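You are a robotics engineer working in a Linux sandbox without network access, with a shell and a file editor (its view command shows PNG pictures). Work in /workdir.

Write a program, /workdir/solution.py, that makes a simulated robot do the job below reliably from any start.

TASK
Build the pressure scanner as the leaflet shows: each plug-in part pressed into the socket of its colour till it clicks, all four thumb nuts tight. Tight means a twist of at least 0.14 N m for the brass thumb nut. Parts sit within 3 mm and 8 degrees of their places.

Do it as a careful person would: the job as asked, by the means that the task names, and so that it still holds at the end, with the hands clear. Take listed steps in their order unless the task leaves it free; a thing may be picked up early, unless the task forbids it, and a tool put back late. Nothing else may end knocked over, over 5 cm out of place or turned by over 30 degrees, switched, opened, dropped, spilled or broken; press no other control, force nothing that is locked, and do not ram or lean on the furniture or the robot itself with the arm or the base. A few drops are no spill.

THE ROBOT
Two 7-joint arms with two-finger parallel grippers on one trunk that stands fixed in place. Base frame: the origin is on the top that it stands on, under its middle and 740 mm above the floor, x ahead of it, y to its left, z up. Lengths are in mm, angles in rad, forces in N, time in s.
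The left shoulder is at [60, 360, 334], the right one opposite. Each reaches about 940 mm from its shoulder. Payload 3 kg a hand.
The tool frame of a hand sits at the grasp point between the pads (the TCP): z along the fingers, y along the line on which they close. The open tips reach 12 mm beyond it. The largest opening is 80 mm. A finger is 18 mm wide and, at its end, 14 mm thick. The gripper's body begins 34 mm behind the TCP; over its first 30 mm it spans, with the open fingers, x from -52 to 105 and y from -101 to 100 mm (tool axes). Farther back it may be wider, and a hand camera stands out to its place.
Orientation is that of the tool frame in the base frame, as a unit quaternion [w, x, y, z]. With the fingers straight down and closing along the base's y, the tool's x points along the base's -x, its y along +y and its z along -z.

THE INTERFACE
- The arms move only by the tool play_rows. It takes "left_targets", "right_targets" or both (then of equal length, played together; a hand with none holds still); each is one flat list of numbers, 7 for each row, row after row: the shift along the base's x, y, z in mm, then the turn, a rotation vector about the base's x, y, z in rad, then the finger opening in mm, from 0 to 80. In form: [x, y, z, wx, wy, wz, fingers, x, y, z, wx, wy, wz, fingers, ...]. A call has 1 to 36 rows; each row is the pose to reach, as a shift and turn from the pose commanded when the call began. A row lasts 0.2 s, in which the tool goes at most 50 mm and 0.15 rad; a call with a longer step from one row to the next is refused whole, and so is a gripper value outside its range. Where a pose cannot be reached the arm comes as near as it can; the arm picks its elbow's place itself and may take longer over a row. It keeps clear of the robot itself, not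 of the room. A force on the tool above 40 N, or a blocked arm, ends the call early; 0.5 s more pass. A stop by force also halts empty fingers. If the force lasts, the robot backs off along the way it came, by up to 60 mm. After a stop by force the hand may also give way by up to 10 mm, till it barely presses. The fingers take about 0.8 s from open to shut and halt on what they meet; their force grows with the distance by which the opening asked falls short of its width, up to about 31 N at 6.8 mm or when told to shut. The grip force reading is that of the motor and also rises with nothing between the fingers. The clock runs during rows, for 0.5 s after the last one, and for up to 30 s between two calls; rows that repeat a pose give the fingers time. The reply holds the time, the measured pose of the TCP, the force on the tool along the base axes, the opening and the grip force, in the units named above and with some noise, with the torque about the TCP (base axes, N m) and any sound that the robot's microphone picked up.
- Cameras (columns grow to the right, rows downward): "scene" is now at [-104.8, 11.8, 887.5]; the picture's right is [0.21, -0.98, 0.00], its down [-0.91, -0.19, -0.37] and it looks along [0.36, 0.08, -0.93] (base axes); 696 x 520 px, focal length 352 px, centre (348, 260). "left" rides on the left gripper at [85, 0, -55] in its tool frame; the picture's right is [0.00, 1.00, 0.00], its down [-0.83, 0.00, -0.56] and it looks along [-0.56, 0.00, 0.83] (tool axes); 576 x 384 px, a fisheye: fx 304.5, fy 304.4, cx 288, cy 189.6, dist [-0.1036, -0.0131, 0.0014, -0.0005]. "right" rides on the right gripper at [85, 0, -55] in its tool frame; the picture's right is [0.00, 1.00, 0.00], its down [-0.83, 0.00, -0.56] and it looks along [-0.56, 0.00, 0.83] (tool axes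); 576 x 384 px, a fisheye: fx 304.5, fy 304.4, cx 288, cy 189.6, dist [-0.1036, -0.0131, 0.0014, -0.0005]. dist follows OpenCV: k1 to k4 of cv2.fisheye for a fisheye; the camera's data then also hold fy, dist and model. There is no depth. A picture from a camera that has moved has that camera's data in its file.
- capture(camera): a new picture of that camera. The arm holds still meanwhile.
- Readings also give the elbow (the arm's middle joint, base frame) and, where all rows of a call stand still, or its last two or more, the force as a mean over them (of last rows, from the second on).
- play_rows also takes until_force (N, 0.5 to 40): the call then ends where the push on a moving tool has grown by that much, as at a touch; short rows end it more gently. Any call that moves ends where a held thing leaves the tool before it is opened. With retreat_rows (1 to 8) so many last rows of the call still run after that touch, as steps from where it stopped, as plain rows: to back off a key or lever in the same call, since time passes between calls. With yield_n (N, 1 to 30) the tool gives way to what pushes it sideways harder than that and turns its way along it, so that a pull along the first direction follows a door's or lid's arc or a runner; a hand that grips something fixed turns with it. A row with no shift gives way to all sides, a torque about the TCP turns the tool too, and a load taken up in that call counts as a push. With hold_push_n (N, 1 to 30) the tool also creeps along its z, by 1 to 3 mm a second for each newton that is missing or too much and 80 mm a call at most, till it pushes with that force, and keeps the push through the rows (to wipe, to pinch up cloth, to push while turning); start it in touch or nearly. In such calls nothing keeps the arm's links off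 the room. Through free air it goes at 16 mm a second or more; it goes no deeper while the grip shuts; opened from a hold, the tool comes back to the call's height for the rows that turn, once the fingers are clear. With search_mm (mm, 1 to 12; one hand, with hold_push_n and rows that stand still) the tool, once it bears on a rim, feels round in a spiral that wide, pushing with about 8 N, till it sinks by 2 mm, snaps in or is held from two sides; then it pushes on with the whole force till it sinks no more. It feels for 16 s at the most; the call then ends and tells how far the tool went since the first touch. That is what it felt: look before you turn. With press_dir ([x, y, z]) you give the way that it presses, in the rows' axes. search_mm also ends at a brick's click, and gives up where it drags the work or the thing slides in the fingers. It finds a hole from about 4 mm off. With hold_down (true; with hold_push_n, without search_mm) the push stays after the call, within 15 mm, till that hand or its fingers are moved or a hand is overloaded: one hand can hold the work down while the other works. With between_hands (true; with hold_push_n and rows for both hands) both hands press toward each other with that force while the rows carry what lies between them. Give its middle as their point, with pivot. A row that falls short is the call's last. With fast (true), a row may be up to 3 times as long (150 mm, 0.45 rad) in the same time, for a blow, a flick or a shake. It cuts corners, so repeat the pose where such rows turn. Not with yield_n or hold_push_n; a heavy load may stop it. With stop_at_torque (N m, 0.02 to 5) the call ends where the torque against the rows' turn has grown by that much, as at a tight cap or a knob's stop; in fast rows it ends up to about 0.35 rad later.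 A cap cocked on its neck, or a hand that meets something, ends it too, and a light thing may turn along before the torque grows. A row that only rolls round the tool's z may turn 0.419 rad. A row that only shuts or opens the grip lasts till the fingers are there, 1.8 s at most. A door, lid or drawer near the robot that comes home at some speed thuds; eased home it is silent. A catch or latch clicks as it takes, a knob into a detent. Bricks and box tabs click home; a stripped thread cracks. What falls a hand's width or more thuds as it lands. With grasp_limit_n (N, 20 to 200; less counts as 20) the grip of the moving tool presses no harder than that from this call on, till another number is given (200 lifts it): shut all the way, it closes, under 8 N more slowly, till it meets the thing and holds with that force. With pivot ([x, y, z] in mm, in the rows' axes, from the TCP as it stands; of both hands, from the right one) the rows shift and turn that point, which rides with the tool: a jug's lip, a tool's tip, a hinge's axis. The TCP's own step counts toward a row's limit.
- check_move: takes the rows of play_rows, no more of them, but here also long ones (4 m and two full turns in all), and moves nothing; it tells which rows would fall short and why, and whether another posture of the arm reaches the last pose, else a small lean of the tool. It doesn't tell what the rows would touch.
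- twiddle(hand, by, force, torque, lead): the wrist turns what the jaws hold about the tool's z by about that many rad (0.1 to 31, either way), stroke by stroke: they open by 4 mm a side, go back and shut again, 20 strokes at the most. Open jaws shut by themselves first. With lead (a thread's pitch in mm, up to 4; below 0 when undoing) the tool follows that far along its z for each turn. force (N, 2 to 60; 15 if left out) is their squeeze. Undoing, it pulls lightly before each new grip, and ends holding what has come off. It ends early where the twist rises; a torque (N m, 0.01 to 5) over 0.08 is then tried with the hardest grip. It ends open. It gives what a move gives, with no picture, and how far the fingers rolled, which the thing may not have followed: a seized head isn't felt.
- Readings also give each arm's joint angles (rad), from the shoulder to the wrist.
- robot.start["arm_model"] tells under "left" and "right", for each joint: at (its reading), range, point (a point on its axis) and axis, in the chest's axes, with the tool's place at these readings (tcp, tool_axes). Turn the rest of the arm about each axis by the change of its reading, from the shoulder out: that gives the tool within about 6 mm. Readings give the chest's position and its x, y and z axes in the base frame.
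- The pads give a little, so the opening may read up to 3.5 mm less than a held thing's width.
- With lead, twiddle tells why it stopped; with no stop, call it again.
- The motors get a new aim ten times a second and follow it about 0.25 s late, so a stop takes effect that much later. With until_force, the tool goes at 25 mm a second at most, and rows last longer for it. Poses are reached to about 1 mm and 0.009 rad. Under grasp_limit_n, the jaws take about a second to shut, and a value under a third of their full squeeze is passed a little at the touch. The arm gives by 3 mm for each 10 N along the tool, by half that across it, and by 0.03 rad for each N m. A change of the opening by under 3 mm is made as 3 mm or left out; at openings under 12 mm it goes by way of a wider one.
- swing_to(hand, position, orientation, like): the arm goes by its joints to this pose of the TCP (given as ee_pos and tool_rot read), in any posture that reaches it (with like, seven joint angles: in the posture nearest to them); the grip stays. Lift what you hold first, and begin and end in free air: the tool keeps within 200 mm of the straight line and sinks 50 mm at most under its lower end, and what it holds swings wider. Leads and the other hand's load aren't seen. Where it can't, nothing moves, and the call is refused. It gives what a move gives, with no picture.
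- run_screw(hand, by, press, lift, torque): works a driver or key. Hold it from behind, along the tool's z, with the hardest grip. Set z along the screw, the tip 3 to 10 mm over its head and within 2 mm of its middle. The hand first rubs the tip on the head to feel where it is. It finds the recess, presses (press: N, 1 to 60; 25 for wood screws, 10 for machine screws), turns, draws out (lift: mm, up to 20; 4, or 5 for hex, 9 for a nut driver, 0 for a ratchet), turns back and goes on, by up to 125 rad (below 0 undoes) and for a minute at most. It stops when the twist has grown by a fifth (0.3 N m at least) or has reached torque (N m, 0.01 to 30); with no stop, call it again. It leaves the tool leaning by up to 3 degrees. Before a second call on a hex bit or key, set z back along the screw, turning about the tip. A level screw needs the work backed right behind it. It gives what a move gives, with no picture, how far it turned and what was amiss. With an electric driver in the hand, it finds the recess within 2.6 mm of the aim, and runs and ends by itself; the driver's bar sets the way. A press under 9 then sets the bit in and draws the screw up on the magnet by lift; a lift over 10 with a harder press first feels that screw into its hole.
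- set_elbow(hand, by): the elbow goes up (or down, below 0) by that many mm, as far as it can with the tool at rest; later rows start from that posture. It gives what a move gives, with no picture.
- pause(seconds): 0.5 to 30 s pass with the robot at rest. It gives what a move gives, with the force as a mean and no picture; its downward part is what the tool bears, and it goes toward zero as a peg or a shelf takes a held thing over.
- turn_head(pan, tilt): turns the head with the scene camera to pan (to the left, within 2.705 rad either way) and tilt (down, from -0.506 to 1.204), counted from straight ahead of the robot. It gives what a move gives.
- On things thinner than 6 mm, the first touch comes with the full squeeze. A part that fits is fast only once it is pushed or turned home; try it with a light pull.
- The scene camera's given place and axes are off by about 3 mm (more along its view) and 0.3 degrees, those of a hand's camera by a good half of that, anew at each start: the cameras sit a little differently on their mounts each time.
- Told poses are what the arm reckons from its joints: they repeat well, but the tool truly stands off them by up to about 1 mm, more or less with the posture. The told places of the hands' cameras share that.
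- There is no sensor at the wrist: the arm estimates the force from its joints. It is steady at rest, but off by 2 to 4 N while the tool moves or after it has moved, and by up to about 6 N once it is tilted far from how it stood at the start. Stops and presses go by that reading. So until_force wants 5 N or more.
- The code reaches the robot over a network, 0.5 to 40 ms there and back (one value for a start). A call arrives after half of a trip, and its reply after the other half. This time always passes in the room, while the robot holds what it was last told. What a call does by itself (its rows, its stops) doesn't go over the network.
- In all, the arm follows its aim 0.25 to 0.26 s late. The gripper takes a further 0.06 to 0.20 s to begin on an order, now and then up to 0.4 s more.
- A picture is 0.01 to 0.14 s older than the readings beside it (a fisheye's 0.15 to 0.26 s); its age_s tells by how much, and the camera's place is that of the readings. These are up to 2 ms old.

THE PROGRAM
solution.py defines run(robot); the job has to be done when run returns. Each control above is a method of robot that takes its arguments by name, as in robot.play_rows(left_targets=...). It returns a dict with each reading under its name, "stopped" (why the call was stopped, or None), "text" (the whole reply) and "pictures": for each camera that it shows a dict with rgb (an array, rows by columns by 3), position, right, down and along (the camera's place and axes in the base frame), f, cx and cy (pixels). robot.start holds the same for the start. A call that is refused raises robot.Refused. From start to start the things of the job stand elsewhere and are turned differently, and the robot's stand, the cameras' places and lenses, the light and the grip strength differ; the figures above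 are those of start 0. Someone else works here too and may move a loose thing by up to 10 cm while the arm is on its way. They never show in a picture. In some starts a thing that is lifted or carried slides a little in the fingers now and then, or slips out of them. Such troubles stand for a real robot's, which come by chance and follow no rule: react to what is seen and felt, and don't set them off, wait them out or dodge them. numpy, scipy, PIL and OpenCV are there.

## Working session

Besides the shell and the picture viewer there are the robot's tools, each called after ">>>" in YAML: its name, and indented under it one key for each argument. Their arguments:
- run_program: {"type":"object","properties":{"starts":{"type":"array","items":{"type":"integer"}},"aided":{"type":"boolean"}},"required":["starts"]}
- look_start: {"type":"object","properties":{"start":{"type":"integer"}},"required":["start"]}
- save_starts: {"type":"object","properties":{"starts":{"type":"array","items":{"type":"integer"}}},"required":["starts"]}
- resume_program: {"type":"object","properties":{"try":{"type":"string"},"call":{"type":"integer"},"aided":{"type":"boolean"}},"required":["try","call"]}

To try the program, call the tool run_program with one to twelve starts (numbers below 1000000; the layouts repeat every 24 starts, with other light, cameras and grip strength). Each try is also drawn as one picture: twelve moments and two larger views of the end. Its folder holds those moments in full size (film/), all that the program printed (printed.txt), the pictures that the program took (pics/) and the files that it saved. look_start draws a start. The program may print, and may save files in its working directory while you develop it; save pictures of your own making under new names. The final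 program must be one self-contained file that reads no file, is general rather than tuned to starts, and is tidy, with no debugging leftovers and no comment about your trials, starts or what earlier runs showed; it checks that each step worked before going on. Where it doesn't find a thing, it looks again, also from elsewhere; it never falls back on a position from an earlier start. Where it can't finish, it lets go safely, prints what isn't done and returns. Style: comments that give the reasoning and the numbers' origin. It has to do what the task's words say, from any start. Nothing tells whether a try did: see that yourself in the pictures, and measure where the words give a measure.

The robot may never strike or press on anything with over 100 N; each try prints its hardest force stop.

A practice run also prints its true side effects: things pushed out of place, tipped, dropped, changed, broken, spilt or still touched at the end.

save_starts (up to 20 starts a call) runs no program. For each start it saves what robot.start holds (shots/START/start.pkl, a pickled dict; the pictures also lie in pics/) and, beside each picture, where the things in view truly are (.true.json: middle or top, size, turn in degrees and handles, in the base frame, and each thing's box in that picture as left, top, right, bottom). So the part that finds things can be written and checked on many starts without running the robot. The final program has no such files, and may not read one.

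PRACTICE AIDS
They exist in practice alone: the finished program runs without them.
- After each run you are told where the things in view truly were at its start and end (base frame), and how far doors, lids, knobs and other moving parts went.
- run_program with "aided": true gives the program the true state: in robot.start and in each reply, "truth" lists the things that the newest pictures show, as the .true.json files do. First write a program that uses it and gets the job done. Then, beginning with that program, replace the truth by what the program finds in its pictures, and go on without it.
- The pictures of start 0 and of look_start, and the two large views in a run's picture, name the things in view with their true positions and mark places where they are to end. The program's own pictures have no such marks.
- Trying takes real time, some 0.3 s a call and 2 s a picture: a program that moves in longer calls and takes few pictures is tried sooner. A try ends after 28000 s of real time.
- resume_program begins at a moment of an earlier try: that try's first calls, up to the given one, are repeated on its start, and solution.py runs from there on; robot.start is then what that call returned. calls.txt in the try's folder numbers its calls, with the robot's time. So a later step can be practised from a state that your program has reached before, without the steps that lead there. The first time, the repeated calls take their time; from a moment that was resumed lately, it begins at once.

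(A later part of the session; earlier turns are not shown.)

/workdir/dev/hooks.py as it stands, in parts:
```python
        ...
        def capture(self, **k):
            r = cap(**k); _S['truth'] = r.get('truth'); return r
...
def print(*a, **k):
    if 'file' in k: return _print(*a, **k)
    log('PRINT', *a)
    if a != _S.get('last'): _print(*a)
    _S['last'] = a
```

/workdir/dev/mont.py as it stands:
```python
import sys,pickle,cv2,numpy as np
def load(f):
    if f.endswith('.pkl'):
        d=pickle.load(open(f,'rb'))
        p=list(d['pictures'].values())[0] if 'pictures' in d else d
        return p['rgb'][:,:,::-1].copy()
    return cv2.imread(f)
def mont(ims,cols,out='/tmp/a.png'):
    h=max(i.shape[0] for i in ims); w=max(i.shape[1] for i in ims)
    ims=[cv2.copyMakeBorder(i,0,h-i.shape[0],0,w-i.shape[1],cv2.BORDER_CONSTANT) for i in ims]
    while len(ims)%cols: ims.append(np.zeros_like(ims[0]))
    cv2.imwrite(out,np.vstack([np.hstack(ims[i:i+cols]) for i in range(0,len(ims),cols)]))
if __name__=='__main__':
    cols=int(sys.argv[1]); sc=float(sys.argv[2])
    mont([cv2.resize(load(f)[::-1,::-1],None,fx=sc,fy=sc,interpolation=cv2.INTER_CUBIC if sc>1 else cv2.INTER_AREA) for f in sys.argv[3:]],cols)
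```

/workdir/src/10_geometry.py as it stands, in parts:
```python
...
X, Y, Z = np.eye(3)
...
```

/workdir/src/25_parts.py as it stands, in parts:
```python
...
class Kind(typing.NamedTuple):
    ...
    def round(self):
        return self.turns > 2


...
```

```bash
cd /workdir; cat dev/lib.py; dev/lg 031 -g 'TIGHT|tighten'| cut -c1-260; dev/lg 031 -g 'grip ' | awk '{print $1,$3,$4}' | awk -F: '!s[$1]++'
```

```text
import os; os.environ["OPENBLAS_NUM_THREADS"]=os.environ["OMP_NUM_THREADS"]="1"
import sys,glob,pickle,json,os
sys.path.insert(0,'/workdir/dev')
from mont import mont
for _f in sorted(glob.glob('/workdir/src/*.py')): exec(compile(open(_f).read(),_f,'exec'))
np.set_printoptions(precision=2,suppress=True,linewidth=170)
def pic(f):
    d=pickle.load(open(f,'rb')); return list(d['pictures'].values())[0]
def overlay(v,items,sc=3,crop=None,pad=12,size=None):
    pts=[v.outline(s,p)[1] for s,p in items]
    allp=np.vstack(pts) if pts else np.zeros((0,2))
    H,W=v.rgb.shape[:2]
    if crop is None or not len(allp): x0,y0,x1,y1=0,0,W,H
    else:
        c=(allp.min(0)+allp.max(0))/2; h=(allp.max(0)-allp.min(0))/2+pad
        if size: h[:]=h.max()
        x0,y0=np.maximum(c-h,0).astype(int); x1,y1=np.minimum(c+h,[W,H]).astype(int)
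    if size: sc=size/max(x1-x0,y1-y0)
    im=cv2.resize(np.clip(v.rgb[y0:y1,x0:x1,::-1],0,255).astype(np.uint8),None,fx=sc,fy=sc,interpolation=cv2.INTER_CUBIC)
    for k,P in enumerate(pts):
        for x,y in P: cv2.circle(im,(int(((x-x0+.5)*sc-.5)*16),int(((y-y0+.5)*sc-.5)*16)),14,[(255,0,255),(255,255,0),(0,255,255)][k%3],-1,cv2.LINE_AA,4)
    return im
RUNS={int(d.split('start')[1]):d for d in sorted(glob.glob('/workdir/runs/02[1-3]_start*')) if os.path.exists(d+'/truth.pkl')}
_m={}
def raw(f):
    r=pickle.load(open(f,'rb')); side=list(r['pictures'])[0]; return r,side
def mounts(d):
    if d not in _m:
        if not os.path.exists(d+'/mounts.pk'):
            rs=[raw(f) for f in sorted(glob.glob(d+'/survey*.pkl'))]
            vs={s:[View(r['pictures'][s],80) for r,k in rs if k==s] for s in('left','right')}
            pickle.dump({s:(find_mount(v),table_tone(v)) for s,v in vs.items()},open(d+'/mounts.pk','wb'))
        _m[d]=pickle.load(open(d+'/mounts.pk','rb'))
    return _m[d]
def view(f):
    r,side=raw(f); return View(r['pictures'][side],r['gap'],*mounts(os.path.dirname(f))[side])
def truth_of(d):
    out=[]
    for f in sorted(glob.glob(d+'/survey*.pkl')):
        for t in raw(f)[0]['truth']:
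            if not any(t['name']==u['name'] and np.linalg.norm(np.subtract(t['centre'],u['centre']))<5 for u in out): out.append(t)
    return out
def short(n):
    return {'scanner base':'base','sensor board':'sensor board','logger board':'logger board','brass thumb nut':'nut','steel spacer':'spacer','controller module':'controller','terminal block':'terminal'}.get(n,n.split()[0])
KIND={'base':BASE,'sensor board':SENSOR_BOARD,'logger board':LOGGER_BOARD,'nut':NUT,'spacer':SPACER,'controller':CONTROLLER,'terminal':TERMINAL,**{k.name.split()[0]:k for k,_ in STEPS[1:5]}}
import multiprocessing as mp
cv2.setNumThreads(1)
def pmap(f,J):
    with mp.Pool(2) as p: return p.map(f,list(J),1)
def rd(run): return run if os.path.isdir(run) else sorted(glob.glob(f'/workdir/runs/{run}'.replace('_','_start')))[-1]
def vd(run,n): return pickle.load(open(f'{rd(run)}/v{n:03d}.pkl','rb'))
def V(run,n):
    d=vd(run,n)
    if d['table'] is None:
        vs=[View(vd(run,k)['picture'],80) for k in range(1,8) if vd(run,k)['side']==d['side']]; d['mount'],d['table']=find_mount(vs),table_tone(vs)
    v=View(d['picture'],d['gap'],d['mount'],d['table']); v.n=n; return v
def job_at(run,n):
    """The job's state at view n."""
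    d=vd(run,n); st=pickle.load(open('/workdir/shots/0/start.pkl','rb'))
    class R: start=st
    j=Job(R)
    for a in j.space.arms:
        q=st[a.side+'_joint angles']=d['joints'][a.side]; T=a.chain.links(q)[-1]; st[a.side+'_ee_pos']=T[:3,3]; st[a.side+'_tool_rot']=np.roll(Rotation.from_matrix(T[:3,:3]).as_quat(),1); a.aim=a.tool
    st[d['side']+'_finger_gap']=d['gap']; j.arm=[a for a in j.space.arms if a.side==d['side']][0]
    it=iter([V(run,k) for k in range(1,8)]); la=j.lookout.look_at; j.lookout.look_at=lambda *a,**k: next(it)
    for a in j.space.arms: a.table=0
    j.lookout.survey(); j.lookout.look_at=la
    for _ in range(d.get('done',0)): j.add_to_work(*j.to_do.pop(0))
    for k in list(j.space.things):
        if k in d['things']: j.space.things[k]=j.space.things[k][0],d['things'][k]
        elif d['things']: del j.space.things[k]
    return j
def parts_of_clearance(self,arm,joints,others=PARKED):
    balls, radii, inner_links = arm.chain.balls(joints), BALLS[:, 4], BALLS[:, 0] < 2
    hand = placed(arm.chain.links(joints)[:, -1], hand_points(OPEN / 2)[::-3]); chain = self.other(arm).chain
    other = np.vstack([chain.balls(others), placed(chain.links(others)[-1], -70 * Z[None])]), np.append(radii, 125)
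    outer = balls[:, ~inner_links]
    for n,r in dict(things=self.distance(outer)-radii[~inner_links],floor=outer[..., 2] - CLUTTER - radii[~inner_links],bb=body_distance(outer, .85) - radii[~inner_links],hb=body_distance(hand, FOOT_SCALE),bo=ball_distance(balls, *other) - radii - BERTH,ho=ball_distance(hand, *other) - BERTH,hs=ball_distance(hand, balls[:, inner_links], radii[inner_links]) - BERTH,ht=self.distance(hand)).items(): print(n,r.min(1).round(0),r.argmin(1))
import re
def vn(run,c):
    return [int(m.group(2)) for m in re.finditer(r' c(\d+) +view (\d+)',open(rd(run)+'/log.txt').read()) if int(m.group(1))<=c][-1]
def kind_at(run,n): return STEPS[vd(run,n)['done']][0]
def vote_img(v,shape,pose,sc=1.4,verbose=True):
    im=cv2.resize(np.clip(v.rgb[...,::-1],0,255).astype(np.uint8),None,fx=sc,fy=sc,interpolation=cv2.INTER_CUBIC)
    up=shape.faces[:,3:6]@pose[2,:3]>.55; sh=np.where(up,shape.faces[:,8],shape.faces[:,9]).astype(int)
    ar=shape.areas_seen(((v.eye_in(pose)-shape.middle)@DIRECTIONS.T).argmax()); px=v.project(placed(pose,shape.faces[:,:3])); op=sample(v.open,px)*v.within(px)
    p2=px.copy(); p2[:,1]+=384*sh; vo=sample(v.votes,p2); ok=(ar>0)&(op>.5)
    for (x,y),w in zip(px[ok],vo[ok]): cv2.circle(im,(int((x+.5)*sc),int((y+.5)*sc)),1,(255,255,0) if w>0 else (255,0,255),-1)
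    if verbose: print({list(SHADES)[k]:(int(ar[ok&(sh==k)].sum()),round(float(np.average(vo[ok&(sh==k)],weights=ar[ok&(sh==k)])),2)) for k in np.unique(sh[ok])})
    return im
def events(pat,runs):
    out=[]
    for d in sorted(sum((glob.glob(f'/workdir/runs/{r}_*') for r in runs),[])):
        n=0
        for l in open(d+'/log.txt'):
            m=re.search(r' view (\d+)',l)
            if m: n=int(m.group(1))
            elif re.search(pat,l): out.append((d,n,l.strip()))
    return out
def tag(d): return os.path.basename(d).replace('start','')
def crop_at(im,v,pts,sc,pad=15,size=260):
    p=v.project(pts)*sc; c=(p.min(0)+p.max(0))/2; h=int((p.max(0)-p.min(0)).max()/2+pad*sc)
    return cv2.resize(cv2.getRectSubPix(im,(2*h,2*h),tuple(map(float,c))),(size,size),interpolation=cv2.INTER_AREA)
def label(im,t): cv2.putText(im,t,(3,14),0,.45,(255,255,255),1,cv2.LINE_AA); return im
@functools.lru_cache(None)
def work(n):
    return BASE.shape if n==0 else work(n-1).joined(STEPS[n-1][0].shape,STEPS[n-1][1])
6:c531 TIGHT S2.2 S2.2 S2.2 S2.2 S2.2 S2.2 S2.2 S2.2 S2.2 S2.2 S2.3 S2.4 S2.4 S2.4 - S2.1 - S2.1 - S2.1 0.28 S2.2 0.15 0.02 0.02 0.01 0.01 51.0
6:c624 TIGHT S5.4 S5.4 S5.4 S5.4 S5.4 S5.4 - S5.4 - S5.4 - S5.4 0.03 0.01 0.02 0.00 0.01 51.0
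6:c730 !! tighten Setback the thumb nut did not get tight
6:c761 TIGHT S5.4 S5.4 S5.4 S5.4 S5.4 S5.4 - S5.4 - S5.4 0.10 0.07 - S5.4 0.02 0.01 - S5.4 0.01 0.01 0.01 - 0.35 S5.4 0.21 0.02 0.01 0.04 0.01 51.0
6:c854 TIGHT S5.4 S5.4 S5.4 S5.4 S5.4 S5.4 - S5.4 0.21 0.00 0.03 0.01 0.00 51.0
8:c442 !! tighten Setback the thumb nut did not get tight
8:c553 !! tighten Setback the thumb nut did not get tight
8:c681 !! tighten Setback the thumb nut did not get tight
8:c839 !! tighten Setback the thumb nut did not get tight
8:c931 !! tighten Setback the thumb nut did not get tight
8:c1026 TIGHT S5.4 S5.4 S5.4 S5.4 S5.4 S5.4 - S5.4 0.32 S5.4 0.34 S5.4 0.38 S5.4 0.38 0.02 - S5.4 0.04 0.01 0.08 - S5.4 - S5.4 - S5.4 - S5.4 - S5.4 - S5.4 - S5.4 0.03 - S5.4 0.05 - S5.4 0.07 - 0.22 
8:c1112 !! tighten Setback the thumb nut did not get tight
8:c1273 !! tighten Setback the thumb nut did not get tight
8:c1362 !! tighten Setback the thumb nut did not get tight
8:c1393 TIGHT S5.4 S5.4 S5.4 S5.4 S5.4 S5.4 - S5.4 0.38 S5.4 - S5.4 - S5.4 - 0.13 0.05 - S5.4 0.05 0.07 0.13 - S5.4 0.09 0.01 - S5.4 0.10 0.01 - S5.4 0.07 0.05 - S5.4 0.15 0.04 0.02 - S5.4 0.14 - S5
8:c1494 !! tighten Setback the thumb nut did not get tight
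8:c1596 !! tighten Setback the thumb nut did not get tight
8:c1638 TIGHT S5.4 S5.4 S5.4 S5.4 S5.4 S5.4 - S5.4 - S5.4 0.08 - S5.4 0.09 0.16 - S5.4 0.09 0.03 - 0.02 0.16 - S5.4 - S5.4 - S5.4 - S5.4 - S5.4 - S5.4 0.14 - S5.4 - S5.4 - S5.4 0.13 - S5.4 - 0.05 - 
8:c1731 !! tighten Setback the thumb nut did not get tight
8:c1820 TIGHT S5.4 S5.4 S5.4 S5.4 S5.4 S5.4 - S5.4 0.36 S5.4 - S5.4! - S5.4 - 0.03 0.02 - S5.4 - S5.4 0.03 - S5.4 - S5.4 0.07 0.03 0.02 - S5.4 0.25 S5.4 0.12 0.08 0.05 0.01 0.03 51.0
14:c474 TIGHT S1.5 S1.4 S1.5 S1.6 S1.6 S1.6 S1.6 S1.6 S1.6 S1.6 S1.6 S1.6 S1.6 S1.6 S1.6 S1.6 S1.6 S1.6 S1.6 S1.6 - S1.5 - S1.5 - S1.5 - S1.5 0.02 0.01 0.01 0.01 0.02 51.0
14:c551 TIGHT S5.4 S5.4 S5.4 S5.4 S5.4 S5.4 - S5.4 0.04 0.03 0.03 0.02 0.02 51.0
14:c628 TIGHT S5.4 S5.4 S5.4 S5.4 S5.4 S5.4 - S5.4 0.05 0.02 0.01 0.01 0.05 51.0
14:c713 TIGHT S5.4 S5.4 S5.4 S5.4 S5.4 S5.4 - S5.4 0.02 0.24 0.00 0.01 0.00 51.0
2:c32 35.3 34.9
6:c32 35.4 31.0
8:c32 35.6 27.3
11:c32 35.4 27.8
14:c32 35.3 40.1
18:c32 13.4 24.0
22:c34 13.4 27.7
23:c35 35.3 42.4
```

```bash
cd /workdir; dev/lg 031_6 -g 'work|!!|DONE|TIGHT|STOP' | sed -n '1,200p' | cut -c1-170 | grep -v "touch" | head -90; cat runs/031_start6/printed.txt | head -30; ls runs/031_start6 | grep -v pkl
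```

```text
c35 work f0.51 e0.56 c0.81 [369.9 49.6 0.7] yaw -94 tilt 0.1 ERR [-0.1 1.6 -0.3] tilt 0
c40 . play_ r [373.3 47.7 37.9] F [0.6 -1. 1.7] gap 35.4 {'hold_push_n': 8, 'search_mm': 4} STOP it sank and bears again, or is held from two sides
c44 DONE sensor board
c59 work f0.55 e0.64 c0.73 [369.1 49.2 1.4] yaw -94 tilt 0.1 ERR [-0.9 1.2 0.4] tilt 0
c67 DONE white sensor
c84 work f0.47 e0.54 c0.71 [370. 49.5 1.5] yaw -94 tilt 0.0 ERR [-0. 1.5 0.5] tilt 0
c92 DONE blue sensor
c135 work f0.50 e0.58 c0.73 [368.8 46.8 -0.2] yaw -94 tilt 0.1 ERR [-1.2 -1.2 -1.2] tilt 0
c143 DONE yellow sensor
c161 work f0.43 e0.51 c0.67 [369.4 49.4 0.9] yaw -93 tilt 0.1 ERR [-0.7 1.4 -0.1] tilt 0
c169 DONE red sensor
c177 !! pick Setback the spacer is no longer where it was
c194 work f0.49 e0.60 c0.64 [368.3 46.8 -1. ] yaw -94 tilt 0.3 ERR [-1.9 -1.2 -2. ] tilt 0
c201 DONE spacer
c237 work f0.53 e0.62 c0.70 [368.2 46.7 -0.8] yaw -94 tilt 0.0 ERR [-1.7 -1.4 -1.8] tilt 0
c241 . play_ l [405.7 -18.8 41. ] F [-0.5 -0.2 2.5] gap 11.3 {'hold_push_n': 8, 'search_mm': 4} STOP it sank and bears again, or is held from two sides
c245 DONE spacer
c272 !! pick Setback the spacer is no longer where it was
c328 work f0.48 e0.60 c0.61 [368.1 46.6 -0.6] yaw -94 tilt 0.3 ERR [-2.1 -1.4 -1.6] tilt 0
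c332 . play_ l [355.5 -13.8 41. ] F [-0.6 -1.1 0.8] gap 10.8 {'hold_push_n': 8, 'search_mm': 4} STOP it sank and bears again, or is held from two sides
c336 DONE spacer
c366 work f0.46 e0.56 c0.62 [368.2 46.6 -1.3] yaw -94 tilt 0.3 ERR [-1.9 -1.4 -2.3] tilt 0
c370 . play_ l [367.2 109.9 40.9] F [-1.8 -2. 1.2] gap 10.8 {'hold_push_n': 8, 'search_mm': 4} STOP it sank and bears again, or is held from two sides
c374 DONE spacer
c390 work f0.39 e0.49 c0.62 [368.8 49.8 1.3] yaw -94 tilt 0.1 ERR [-1.2 1.8 0.3] tilt 0
c395 . play_ r [384.9 53.2 59.7] F [3.1 1.6 -0.6] gap 19.3 {'hold_push_n': 8, 'search_mm': 4} STOP it sank and bears again, or is held from two sides
c399 DONE logger board
c413 work f0.39 e0.54 c0.43 [369.3 49.5 0.6] yaw -94 tilt 0.1 ERR [-0.7 1.5 -0.4] tilt 0
c417 . play_ r [413.5 106.9 67.5] F [2.7 0.6 -0.4] gap 16.1 {'hold_push_n': 8, 'search_mm': 4} STOP it sank and bears again, or is held from two sides
c424 work f0.42 e0.51 c0.65 [369.2 49.4 0.6] yaw -94 tilt 0.1 ERR [0.2 1.4 -0.4] tilt 0
c508 . play_ r [413. 108.5 63.9] F [1.6 -1.2 0. ] gap 15.9 {'stop_at_torque': 0.22} STOP the torque grew by the amount asked
c516 . play_ r [412.9 108.4 63.9] F [2.2 -0.1 -1.2] gap 15.9 {'stop_at_torque': 0.22} STOP the torque grew by the amount asked
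c519 . play_ r [413.1 108.4 63.9] F [1.4 -1.2 -0.4] gap 15.9 {'stop_at_torque': 0.22} STOP the torque grew by the amount asked
c522 . play_ r [413.1 108.4 63.8] F [1.7 -1.8 1.4] gap 15.9 {'stop_at_torque': 0.22} STOP the torque grew by the amount asked
c525 . play_ r [413.1 108.4 63.8] F [2.6 2.1 -1.8] gap 15.9 {'stop_at_torque': 0.22} STOP the torque grew by the amount asked
c528 . play_ r [413.2 108.4 63.8] F [1.4 0. -1.8] gap 15.9 {'stop_at_torque': 0.22} STOP the torque grew by the amount asked
c531 TIGHT S2.2 S2.2 S2.2 S2.2 S2.2 S2.2 S2.2 S2.2 S2.2 S2.2 S2.3 S2.4 S2.4 S2.4 - S2.1 - S2.1 - S2.1 0.28 S2.2 0.15 0.02 0.02 0.01 0.01 51.0
c531 DONE thumb nut
c546 work f0.42 e0.51 c0.66 [368.9 50.6 0.7] yaw -94 tilt 0.2 ERR [-0.2 1.6 -0.3] tilt 0
c550 . play_ r [405.4 -14.6 67.5] F [3.3 -1. -1. ] gap 17.0 {'hold_push_n': 8, 'search_mm': 4} STOP it sank and bears again, or is held from two sides
c557 work f0.42 e0.52 c0.60 [368.5 50.4 0.3] yaw -94 tilt 0.2 ERR [-0.6 2.4 -0.7] tilt 0
c609 . play_ r [404.4 -15. 62.7] F [1.8 -0.6 -1.3] gap 16.1 {'stop_at_torque': 0.22} STOP the torque grew by the amount asked
c612 . play_ r [404.4 -15. 62.6] F [1.3 -0.2 -2.3] gap 16.1 {'stop_at_torque': 0.22} STOP the torque grew by the amount asked
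c615 . play_ r [404.3 -15. 62.6] F [1.3 0. 0.3] gap 16.1 {'stop_at_torque': 0.22} STOP the torque grew by the amount asked
c618 . play_ r [404.3 -15. 62.6] F [1.3 0.2 -0.8] gap 16.1 {'stop_at_torque': 0.22} STOP the torque grew by the amount asked
c621 . play_ r [404.2 -15. 62.5] F [1.8 0.2 0.2] gap 16.1 {'stop_at_torque': 0.22} STOP the torque grew by the amount asked
c624 TIGHT S5.4 S5.4 S5.4 S5.4 S5.4 S5.4 - S5.4 - S5.4 - S5.4 0.03 0.01 0.02 0.00 0.01 51.0
c624 DONE thumb nut
c638 work f0.43 e0.51 c0.68 [368.3 50.3 1.4] yaw -94 tilt 0.1 ERR [-0.7 1.3 0.4] tilt 0
c648 work f0.37 e0.49 c0.54 [368.2 51.1 0.7] yaw -94 tilt 0.2 ERR [-0.7 2.1 -0.3] tilt 0
c692 . play_ r [355.7 -11.4 62.4] F [2.8 -0.3 -1.1] gap 16.8 {'stop_at_torque': 0.22} STOP the torque grew by the amount asked
c695 . play_ r [355.8 -11.5 62.4] F [1.6 -1.3 0.2] gap 17.0 {'stop_at_torque': 0.22} STOP the torque grew by the amount asked
c706 . play_ r [355.7 -11.4 62.3] F [3.1 0.2 -0.4] gap 16.6 {'stop_at_torque': 0.22} STOP the torque grew by the amount asked
c709 . play_ r [355.8 -11.4 62.2] F [1.3 -1.1 0.8] gap 16.6 {'stop_at_torque': 0.22} STOP the torque grew by the amount asked
c720 . play_ r [355.6 -11.2 61.7] F [2.7 -0.4 -1.2] gap 16.3 {'stop_at_torque': 0.22} STOP the torque grew by the amount asked
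c723 . play_ r [355.5 -11.2 61.7] F [2.5 -0.5 -1. ] gap 16.3 {'stop_at_torque': 0.22} STOP the torque grew by the amount asked
c726 . play_ r [355.4 -11.1 61.6] F [2.2 1. -1.2] gap 16.3 {'stop_at_torque': 0.22} STOP the torque grew by the amount asked
c730 !! tighten Setback the thumb nut did not get tight
c734 work f0.39 e0.50 c0.54 [366.8 50.9 0.7] yaw -95 tilt 0.4 ERR [-1.2 1. -0.3] tilt 0
c738 . play_ r [354. -10.9 62.7] F [2.7 -2.9 -2.7] gap 16.1 {'stop_at_torque': 0.22} STOP the torque grew by the amount asked
c746 . play_ r [353.4 -10.9 62.6] F [2. 1.2 -0.7] gap 16.1 {'stop_at_torque': 0.22} STOP the torque grew by the amount asked
c749 . play_ r [353.5 -10.9 62.5] F [1.2 0.1 -1.6] gap 16.1 {'stop_at_torque': 0.22} STOP the torque grew by the amount asked
c752 . play_ r [353.4 -10.9 62.5] F [3.2 -0.8 -2.3] gap 16.1 {'stop_at_torque': 0.22} STOP the torque grew by the amount asked
c755 . play_ r [353.1 -10.7 62.5] F [2.6 -0.7 -1.9] gap 16.1 {'stop_at_torque': 0.22} STOP the torque grew by the amount asked
c758 . play_ r [353.1 -10.7 62.5] F [4.5 1.1 -1.3] gap 16.3 {'stop_at_torque': 0.22} STOP the torque grew by the amount asked
c761 TIGHT S5.4 S5.4 S5.4 S5.4 S5.4 S5.4 - S5.4 - S5.4 0.10 0.07 - S5.4 0.02 0.01 - S5.4 0.01 0.01 0.01 - 0.35 S5.4 0.21 0.02 0.01 0.04 0.01 51.0
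c761 DONE thumb nut
c778 work f0.43 e0.55 c0.56 [365.6 48.7 -0. ] yaw -95 tilt 0.2 ERR [-1.5 -1.3 -1. ] tilt 0
c788 work f0.37 e0.52 c0.44 [364.3 49.1 -1. ] yaw -95 tilt 0.2 ERR [-2.8 -0.9 -2. ] tilt 0
c812 !! twist Setback the fingers did not close on the thumb nut
c816 work f0.01 e0.09 c-0.69 [383.3 58.7 0.7] yaw -98 tilt 0.0 ERR [-3.7 -44.3 -0.3] tilt 0
c820 !! see_work Setback the base is no longer where it was
c823 work f0.39 e0.52 c0.48 [384.7 101.3 -0.6] yaw -30 tilt 0.3 ERR [-2.3 -1.9 -1.6] tilt 0
c839 . play_ l [327.3 125.4 63.2] F [-1.6 -2.3 0.4] gap 15.9 {'stop_at_torque': 0.22} STOP the torque grew by the amount asked
c842 . play_ l [327.4 125.3 63.2] F [-1. -0.6 1.3] gap 15.9 {'stop_at_torque': 0.22} STOP the torque grew by the amount asked
c845 . play_ l [327.4 125.3 63.2] F [0.5 0. 0.2] gap 16.1 {'stop_at_torque': 0.22} STOP the torque grew by the amount asked
c848 . play_ l [327.4 125.3 63.2] F [-0.1 -0.7 0.3] gap 16.1 {'stop_at_torque': 0.22} STOP the torque grew by the amount asked
c851 . play_ l [327.4 125.3 63.2] F [-0.7 -1.3 -0.2] gap 15.9 {'stop_at_torque': 0.22} STOP the torque grew by the amount asked
c854 TIGHT S5.4 S5.4 S5.4 S5.4 S5.4 S5.4 - S5.4 0.21 0.00 0.03 0.01 0.00 51.0
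c854 DONE thumb nut
c871 work f0.45 e0.55 c0.61 [382.1 101.6 -1.1] yaw -30 tilt 0.2 ERR [-1.8 -2.5 -2.1] tilt 0
c879 DONE terminal block
c898 work f0.31 e0.41 c0.53 [383.7 105.3 1.4] yaw -29 tilt 0.3 ERR [-0.4 1.3 0.4] tilt 0
c902 . play_ r [375.3 125.5 71.4] F [2.5 -1.7 0.6] gap 19.1 {'hold_push_n': 12, 'search_mm': 4} STOP it sank and bears again, or is held from two sides
c907 DONE controller
Trying again: the spacer is no longer where it was.
Trying again: the thumb nut did not get tight.
Trying again: the fingers did not close on the thumb nut.
Trying again: the base is no longer where it was.
The pressure scanner is built.
calls.txt
film
film.png
log.txt
pics
printed.txt
solution.py
```

```bash
cd /workdir; dev/lg 031_6 776 818 -a | cut -c1-150
```

```text
c776 . swing l [341.7 -333.4 128.5] F [0.2 -1.4 -0.7] gap 16.6
c777 . swing l [363.9 114. 86.4] F [0. -3. -0.4] gap 16.6
c778 view 142 left [370.2 196.5 141.8]
c778 hold f0.56 e0.65 c0.72 [0. 0. -0.] 0 | slid f0.56 e0.65 c0.72 [0. 0. -0.] 0 TRUE [0.4 50.4 23.3] tilt 0
c778 work f0.43 e0.55 c0.56 [365.6 48.7 -0. ] yaw -95 tilt 0.2 ERR [-1.5 -1.3 -1. ] tilt 0
c779 . play_ l [363.5 111.8 86. ] F [-0.4 -1.3 -1. ] gap 16.6
c779 insert at [363.7 111.8 66.9] yaw 85 tilt 180.0
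c780 . play_ l [363.5 112.2 79.6] F [0.6 -1.8 0.6] gap 16.6
c781 . play_ l [363.5 111.7 66.8] F [1.6 -1.5 1.3] gap 16.1 {'until_force': 8} STOP touch
c782 . play_ l [363.5 111.7 66.8] F [1.3 -1.4 1.2] gap 16.1
c782 INSERTED off [-0.2 -0.1 -0.1]
c783 . play_ l [363.5 111.7 66.8] F [1.5 -1.4 1.1] gap 22.1
c784 . play_ l [363.8 112.2 106.8] F [0.2 -1.6 -2. ] gap 22.1
c785 view 143 left [370.9 194.9 162.1]
c785 seated f0.62 e0.71 c0.74 [0. -1.3 0.1] yaw -0 tilt 0.7
c786 . swing l [363.4 111.4 107.9] F [0.3 -1.3 -0.9] gap 22.1
c787 . play_ l [363.4 111.4 107.9] F [0.3 -1.3 -0.5] gap 25.1
c788 view 144 left [411.5 178.5 163.2]
c788 work f0.37 e0.52 c0.44 [364.3 49.1 -1. ] yaw -95 tilt 0.2 ERR [-2.8 -0.9 -2. ] tilt 0
c789 . play_ l [362.8 111.8 62.9] F [-0.3 -0.6 0.9] gap 25.1 uf
c790 . play_ l [361.9 111.6 62.8] F [0.7 -1.6 0.2] gap 25.1
c791 . play_ l [362.7 111.6 62.8] F [1.5 -1.9 -0.1] gap 17.0
c792 . play_ l [362.1 111.5 62.4] F [1. -3.2 -4.1] gap 17.0 {'stop_at_torque': 0.6}
c793 . play_ l [362.1 111.3 61.7] F [-0.4 -2.3 2.6] gap 26.0
c794 . play_ l [362.1 111.6 62.3] F [-0.7 -1.9 0.6] gap 26.0
c795 . play_ l [362. 111.9 63.5] F [-2.3 -1.3 2.6] gap 16.3
c796 . play_ l [362.3 111.4 62.8] F [-2.3 -1.1 0. ] gap 16.1 {'stop_at_torque': 0.6}
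c797 . play_ l [362.4 111.4 62.8] F [-1.2 -1.7 -0.2] gap 26.0
c798 . play_ l [362.8 111.2 62.8] F [-0.3 -1.1 0.1] gap 26.0
c799 . play_ l [362.2 111.7 62.5] F [-1.3 0.7 0.7] gap 16.1
c800 . play_ l [361.7 111.9 62. ] F [-2.9 1.6 0.9] gap 16.1 {'stop_at_torque': 0.6}
c801 . play_ l [362.3 111.4 63.1] F [-0.4 -1.7 0.2] gap 26.0
c802 . play_ l [362.4 112.2 62.6] F [-0.1 -0.2 -0.1] gap 26.0
c803 . play_ l [362.4 111.6 63.6] F [1.4 -2.8 0.9] gap 16.1
c804 . play_ l [360.7 110.5 62.8] F [-4.5 -4.1 0.8] gap 16.1 {'stop_at_torque': 0.6}
c805 . play_ l [360.7 110.4 62.8] F [0.9 -0.7 0.6] gap 26.0
c806 . play_ l [361.7 111.8 62.5] F [-0.7 -1.7 0.1] gap 26.0
c807 . play_ l [362.7 111. 62.9] F [1.1 -1.9 -0.4] gap 16.6
c808 . play_ l [361. 111. 62.4] F [-3.4 -1.7 0.5] gap 16.1 {'stop_at_torque': 0.6}
c809 . play_ l [362.4 111.5 63.1] F [-0.6 0.2 -1. ] gap 26.0
c810 . play_ l [362.5 111.7 65.2] F [1.2 -0.6 5.9] gap 27.6
c811 . play_ l [360.3 110.3 63.7] F [-6.9 -4.9 2.7] gap 0.0
c812 . play_ l [361.8 108.5 65.3] F [4.3 -5.9 1.7] gap 25.1
c812 !! twist Setback the fingers did not close on the thumb nut
c812 PRINT Trying again: the fingers did not close on the thumb nut.
c813 . play_ l [362.1 108.7 65.3] F [0.6 -2.1 0.8] gap 25.8 uf STOP touch
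c814 . swing l [361.8 111.8 108.1] F [-0.8 -0.7 -0.3] gap 26.0
c815 . play_ l [361.8 111.6 108. ] F [-0.7 -0.8 -0.6] gap 26.0
c816 view 145 left [282. 140.2 163.5]
c816 work f0.01 e0.09 c-0.69 [383.3 58.7 0.7] yaw -98 tilt 0.0 ERR [-3.7 -44.3 -0.3] tilt 0
c817 . swing l [314.6 -0.3 199.8] F [-0.3 -1. -1.6] gap 26.0
c818 view 146 left [254. 57.9 255.4]
```

```bash
cd /workdir; sed -n 322,332p runs/028_start0/calls.txt | cut -c1-200; cat > solution.py <<'E'
import numpy as np, math
def run(robot):
    st={'o':22}
    def play(turn=0,n=1,**k):
        rows=[]
        for i in range(n): rows+=[0,0,0,0,0,-turn*(i+1)/n,st['o']]
        return robot.play_rows(right_targets=rows,**k)
    def grip(o,**k): st['o']=o; return play(**k)
    def tz(r): return r['right_wrist_torque'][2]
    r=grip(22); print(r['right_ee_pos'], r['right_joint angles'])
    q=r['right_joint angles'][6]
    def test(step=.05,a=.3):
        a0=tz(grip(0)); a1=tz(play(a,round(a/step))); r=play(0,3); a2=tz(r); a3=tz(grip(22)); a4=tz(play(0,3))
        return f"[{a0:.2f} {a1:.2f} {a2:.2f} {a3:.2f} {a4:.2f} d {a1-a3:.2f} {a2-a4:.2f}]"
    def stroke(a):
        grip(0); play(a,math.ceil(a/.4)); grip(22); return play(-a,math.ceil(a/.4))
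    def tests(name,**k):
        print(name)
        for i in range(2):
            print('  ',*[test(**k) for _ in range(3)]); play(-3*k.get('a',.3),5)
    r=play(.2,1); s=np.sign(r['right_joint angles'][6]-q); q=r['right_joint angles'][6]
    r=play((-0.785-q)*s-2,15); print(r['right_ee_pos'], r['right_joint angles'])
    tests('free')
    for i in range(12): r=stroke(4)
    print(r['right_ee_pos'])
    tests('tight'); tests('tight slow',step=.02,a=.1); tests('tight fast',step=.3,a=.6)
    grip(22,grasp_limit_n=20); tests('tight weak')
E
```

```text
322 479.9 s play_rows
323 481.0 s play_rows
324 481.5 s capture
325 482.6 s swing_to
326 483.9 s play_rows
327 484.4 s capture
328 487.4 s play_rows
329 489.3 s play_rows
330 490.2 s play_rows
331 493.5 s play_rows
332 494.9 s play_rows
```

>>> resume_program:
  try: "028_start0"
  call: 328

```text
start 0: the program ran to its end; ended at 768 s after 212 calls; force stops 0; side effects: none; picture: runs/032_start0/film.png
truly, at the start (base frame, mm): scanner base middle [299.0, -36.0, 28.0], turned -89.0 degrees; sensor board middle [149.0, 67.0, 8.0], turned 84.0 degrees; logger board middle [313.0, 331.0, 14.0], turned -107.0 degrees; steel spacer middle [403.0, 130.0, 10.0], turned 47.0 degrees; steel spacer middle [294.0, -308.0, 10.0], turned 60.0 degrees; steel spacer middle [422.0, -91.0, 10.0], turned 149.0 degrees; red pressure sensor middle [177.0, -180.0, 12.0], turned -73.0 degrees; yellow pressure sensor middle [54.0, -154.0, 12.0], turned 172.0 degrees; blue pressure sensor middle [231.0, 230.0, 12.0], turned 23.0 degrees; white pressure sensor middle [336.0, 98.0, 12.0], turned -88.0 degrees; controller module middle [114.0, -98.0, 8.0], turned -16.0 degrees; terminal block middle [190.0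, -73.0, 10.0], turned -65.0 degrees; brass thumb nut middle [263.0, 121.0, 6.0], turned -152.0 degrees; brass thumb nut middle [291.0, 74.0, 6.0], turned -154.0 degrees; brass thumb nut middle [352.0, 141.0, 6.0], turned 80.0 degrees; brass thumb nut middle [399.0, -243.0, 6.0], turned 2.0 degrees
truly, at the end (base frame, mm): scanner base middle [300.0, -35.0, 28.0], turned -88.0 degrees; sensor board middle [299.0, -34.0, 29.0], turned -88.0 degrees; logger board middle [315.0, -33.0, 49.0], turned -88.0 degrees; steel spacer middle [289.0, 27.0, 33.0], turned -12.0 degrees; steel spacer middle [337.0, 28.0, 33.0], turned 157.0 degrees; steel spacer middle [342.0, -95.0, 33.0], turned 151.0 degrees; red pressure sensor middle [265.0, 13.0, 37.0], turned -89.0 degrees; yellow pressure sensor middle [266.0, -19.0, 37.0], turned -88.0 degrees; blue pressure sensor middle [268.0, -51.0, 37.0], turned -88.0 degrees; white pressure sensor middle [269.0, -83.0, 37.0], turned -88.0 degrees; controller module middle [114.0, -98.0, 8.0], turned -16.0 degrees; terminal block middle [190.0, -73.0, 10.0], turned -65.0 degrees; brass thumb nut middle [263.0, 121.0, 6.0], turned -152.0 degrees; brass thumb nut middle [291.0, 74.0, 6.0], turned -154.0 degrees; brass thumb nut middle [352.0, 141.0, 6.0], turned 80.0 degrees; brass thumb nut middle [337.0, 29.0, 51.0], turned 12.0 degrees
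[336.7, 28.1, 67.0] [0.798, 0.332, 0.133, 2.464, -0.12, 0.351, -2.389]
[336.8, 28.5, 67.1] [0.731, 0.335, 0.192, 2.461, -0.182, 0.354, -2.719]
free
   [0.13 0.01 -0.01 0.06 0.04 d -0.05 -0.05] [0.14 0.04 0.02 0.04 0.03 d 0.00 -0.01] [0.05 0.13 0.11 0.13 0.13 d 0.00 -0.02]
   [0.13 0.12 0.11 0.13 0.13 d -0.01 -0.02] [0.11 -0.04 -0.06 -0.02 -0.03 d -0.02 -0.03] [-0.01 -0.03 -0.03 0.01 0.03 d -0.04 -0.06]
[336.8, 28.5, 67.5]
tight
   [-0.03 -0.02 -0.01 -0.09 -0.07 d 0.07 0.06] [0.03 -0.08 0.00 0.09 0.09 d -0.17 -0.09] [-0.09 0.23 0.22 -0.02 0.01 d 0.25 0.21]
   [0.10 -0.04 -0.06 -0.14 -0.16 d 0.10 0.10] [-0.09 -0.14 -0.10 -0.02 -0.01 d -0.12 -0.09] [-0.13 0.24 0.23 -0.09 -0.10 d 0.33 0.33]
tight slow
   [0.01 0.14 0.14 -0.11 -0.09 d 0.25 0.23] [0.04 0.13 0.13 -0.09 -0.09 d 0.22 0.22] [0.07 0.05 0.05 -0.04 -0.05 d 0.09 0.10]
   [-0.07 0.26 0.21 0.13 0.11 d 0.13 0.10] [0.25 0.18 0.20 0.03 0.01 d 0.15 0.19] [0.13 -0.06 -0.03 -0.21 -0.24 d 0.15 0.21]
tight fast
   [-0.05 -0.16 -0.14 -0.08 -0.08 d -0.08 -0.06] [-0.24 0.10 0.11 -0.12 -0.11 d 0.22 0.22] [-0.04 0.25 0.24 0.14 0.12 d 0.11 0.12]
   [0.05 0.03 0.05 0.15 0.12 d -0.12 -0.07] [0.03 0.04 0.01 -0.01 0.00 d 0.05 0.01] [0.03 0.09 0.08 0.01 -0.01 d 0.08 0.09]
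tight weak
   [0.03 -0.06 -0.07 -0.10 -0.11 d 0.04 0.04] [-0.01 -0.01 0.02 0.03 0.04 d -0.04 -0.02] [0.01 0.07 0.05 0.02 0.01 d 0.05 0.04]
   [-0.15 0.00 -0.04 -0.01 -0.02 d 0.01 -0.02] [0.02 0.03 0.05 0.09 0.09 d -0.06 -0.04] [0.05 0.06 0.04 -0.02 -0.04 d 0.08 0.08]
```

```bash
cd /workdir; cat > solution.py <<'E'
import numpy as np, math
def run(robot):
    st={'o':22}
    def play(turn=0,n=1,**k):
        rows=[]
        for i in range(n): rows+=[0,0,0,0,0,-turn*(i+1)/n,st['o']]
        return robot.play_rows(right_targets=rows,**k)
    def grip(o,**k): st['o']=o; return play(**k)
    def tz(r): return r['right_wrist_torque'][2]
    def nut():
        T=robot.capture(camera='right')['truth']; return min((t for t in T if 'nut' in t['name']),key=lambda t:abs(t['centre'][2]-52))
    r=grip(22); print(nut())
    def stroke(a):
        grip(0); play(a,math.ceil(a/.4)); grip(22); return play(-a,math.ceil(a/.4))
    def scan(name,o=0,n=12,look=True,**k):
        y0=nut()['yaw']; R=[grip(o,**k)]; Y=[nut()['yaw']]
        for i in range(n):
            R.append(play(.1,1))
            if look: Y.append(nut()['yaw'])
        e=grip(22); print(name,'force',R[0]['right_finger_force'],R[-1]['right_finger_force'])
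        print('  gap',*[r['right_finger_gap'] for r in R]); print('  tq',*[tz(r) for r in R],'|',tz(e)); print('  yaw',y0,'|',*Y,'|',nut()['yaw'])
        play(-.1*n,4)
    scan('free',look=False); scan('free',look=False)
    for i in range(10): r=stroke(4)
    scan('tight'); scan('limit20',grasp_limit_n=20,look=False); scan('limit28',grasp_limit_n=28,look=False); scan('open12.5',o=12.5,grasp_limit_n=200,look=False)
    print(nut())
    R=[grip(0)]+[play(-.1,1) for i in range(3)]; print('back',[r['right_finger_gap'] for r in R],[tz(r) for r in R],nut()['yaw'])
E
```

```text
(no output)
```

>>> resume_program:
  try: "028_start0"
  call: 328
  aided: true

```text
start 0: the program ran to its end; ended at 639 s after 168 calls; force stops 0; side effects: sc nut3 is still touched; picture: runs/033_start0/film.png
truly, at the start (base frame, mm): scanner base middle [299.0, -36.0, 28.0], turned -89.0 degrees; sensor board middle [149.0, 67.0, 8.0], turned 84.0 degrees; logger board middle [313.0, 331.0, 14.0], turned -107.0 degrees; steel spacer middle [403.0, 130.0, 10.0], turned 47.0 degrees; steel spacer middle [294.0, -308.0, 10.0], turned 60.0 degrees; steel spacer middle [422.0, -91.0, 10.0], turned 149.0 degrees; red pressure sensor middle [177.0, -180.0, 12.0], turned -73.0 degrees; yellow pressure sensor middle [54.0, -154.0, 12.0], turned 172.0 degrees; blue pressure sensor middle [231.0, 230.0, 12.0], turned 23.0 degrees; white pressure sensor middle [336.0, 98.0, 12.0], turned -88.0 degrees; controller module middle [114.0, -98.0, 8.0], turned -16.0 degrees; terminal block middle [190.0, -73.0, 10.0], turned -65.0 degrees; brass thumb nut middle [263.0, 121.0, 6.0], turned -152.0 degrees; brass thumb nut middle [291.0, 74.0, 6.0], turned -154.0 degrees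; brass thumb nut middle [352.0, 141.0, 6.0], turned 80.0 degrees; brass thumb nut middle [399.0, -243.0, 6.0], turned 2.0 degrees
truly, at the end (base frame, mm): scanner base middle [299.0, -35.0, 28.0], turned -88.0 degrees; sensor board middle [299.0, -34.0, 29.0], turned -88.0 degrees; logger board middle [315.0, -34.0, 49.0], turned -88.0 degrees; steel spacer middle [289.0, 27.0, 33.0], turned -12.0 degrees; steel spacer middle [337.0, 28.0, 33.0], turned 157.0 degrees; steel spacer middle [342.0, -95.0, 33.0], turned 151.0 degrees; red pressure sensor middle [265.0, 12.0, 37.0], turned -89.0 degrees; yellow pressure sensor middle [266.0, -20.0, 37.0], turned -88.0 degrees; blue pressure sensor middle [267.0, -52.0, 37.0], turned -88.0 degrees; white pressure sensor middle [269.0, -84.0, 37.0], turned -88.0 degrees; controller module middle [114.0, -98.0, 8.0], turned -16.0 degrees; terminal block middle [190.0, -73.0, 10.0], turned -65.0 degrees; brass thumb nut middle [263.0, 121.0, 6.0], turned -152.0 degrees; brass thumb nut middle [291.0, 74.0, 6.0], turned -154.0 degrees; brass thumb nut middle [352.0, 141.0, 6.0], turned 80.0 degrees; brass thumb nut middle [337.0, 28.0, 51.0], turned 18.0 degrees
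{'name': 'brass thumb nut', 'centre': [337.0, 27.0, 56.0], 'size': [18.0, 18.0, 12.0], 'yaw': 41.0, 'tilt': 0, 'foot_top_z': [50.0, 62.0]}
free force 30.7 31.3
  gap 16.2 16.2 16.2 16.2 16.2 16.2 16.2 16.2 16.2 16.2 16.2 16.2 16.2
  tq -0.09 0.26 0.19 0.08 0.09 0.2 0.06 0.22 0.21 0.23 0.08 0.04 0.11 | 0.15
  yaw 41.0 | 39.0 | -30.0
free force 30.9 31.3
  gap 17.0 16.7 16.7 16.7 16.7 16.7 16.7 16.7 16.7 16.7 16.7 16.7 16.7
  tq 0.11 0.1 0.07 0.17 -0.15 0.05 -0.06 0.11 0.05 0.07 -0.01 0.06 -0.06 | -0.04
  yaw -30.0 | -29.0 | -98.0
tight force 30.7 30.4
  gap 16.7 16.5 16.2 15.9 15.9 16.2 16.5 16.5 16.7 16.5 16.2 15.9 15.9
  tq -0.06 -0.05 -0.31 -0.1 0.2 0.12 0.11 0.02 -0.01 -0.11 -0.18 0.0 0.08 | 0.03
  yaw 18.0 | 18.0 18.0 18.0 18.0 18.0 18.0 18.0 18.0 18.0 18.0 18.0 18.0 18.0 | 18.0
limit20 force 18.0 18.7
  gap 17.0 16.7 16.5 15.9 15.9 16.2 16.7 16.7 16.7 16.7 16.2 15.9 16.2
  tq 0.17 -0.05 -0.09 -0.13 -0.06 0.13 0.13 -0.02 -0.06 -0.13 -0.06 -0.17 0.1 | 0.02
  yaw 18.0 | 18.0 | 19.0
limit28 force 31.0 31.1
  gap 16.7 16.5 16.2 15.9 15.9 16.2 16.5 16.5 16.7 16.5 16.2 15.9 15.9
  tq 0.15 -0.13 -0.3 -0.16 0.17 0.1 0.05 0.09 0.0 -0.11 0.04 -0.08 0.21 | 0.1
  yaw 19.0 | 19.0 | 18.0
open12.5 force 18.1 15.7
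  gap 17.0 16.7 16.5 16.2 16.2 16.5 16.7 17.0 17.0 16.7 16.5 16.2 16.2
  tq -0.08 0.01 -0.02 -0.16 0.15 0.18 0.11 -0.01 -0.11 0.14 0.02 -0.07 -0.06 | -0.07
  yaw 18.0 | 18.0 | 18.0
{'name': 'brass thumb nut', 'centre': [337.0, 28.0, 51.0], 'size': [18.0, 18.0, 12.0], 'yaw': 18.0, 'tilt': 0, 'foot_top_z': [45.0, 57.0]}
back [16.7, 16.7, 16.5, 15.9] [0.21, 0.08, 0.02, 0.01] 18.0
```

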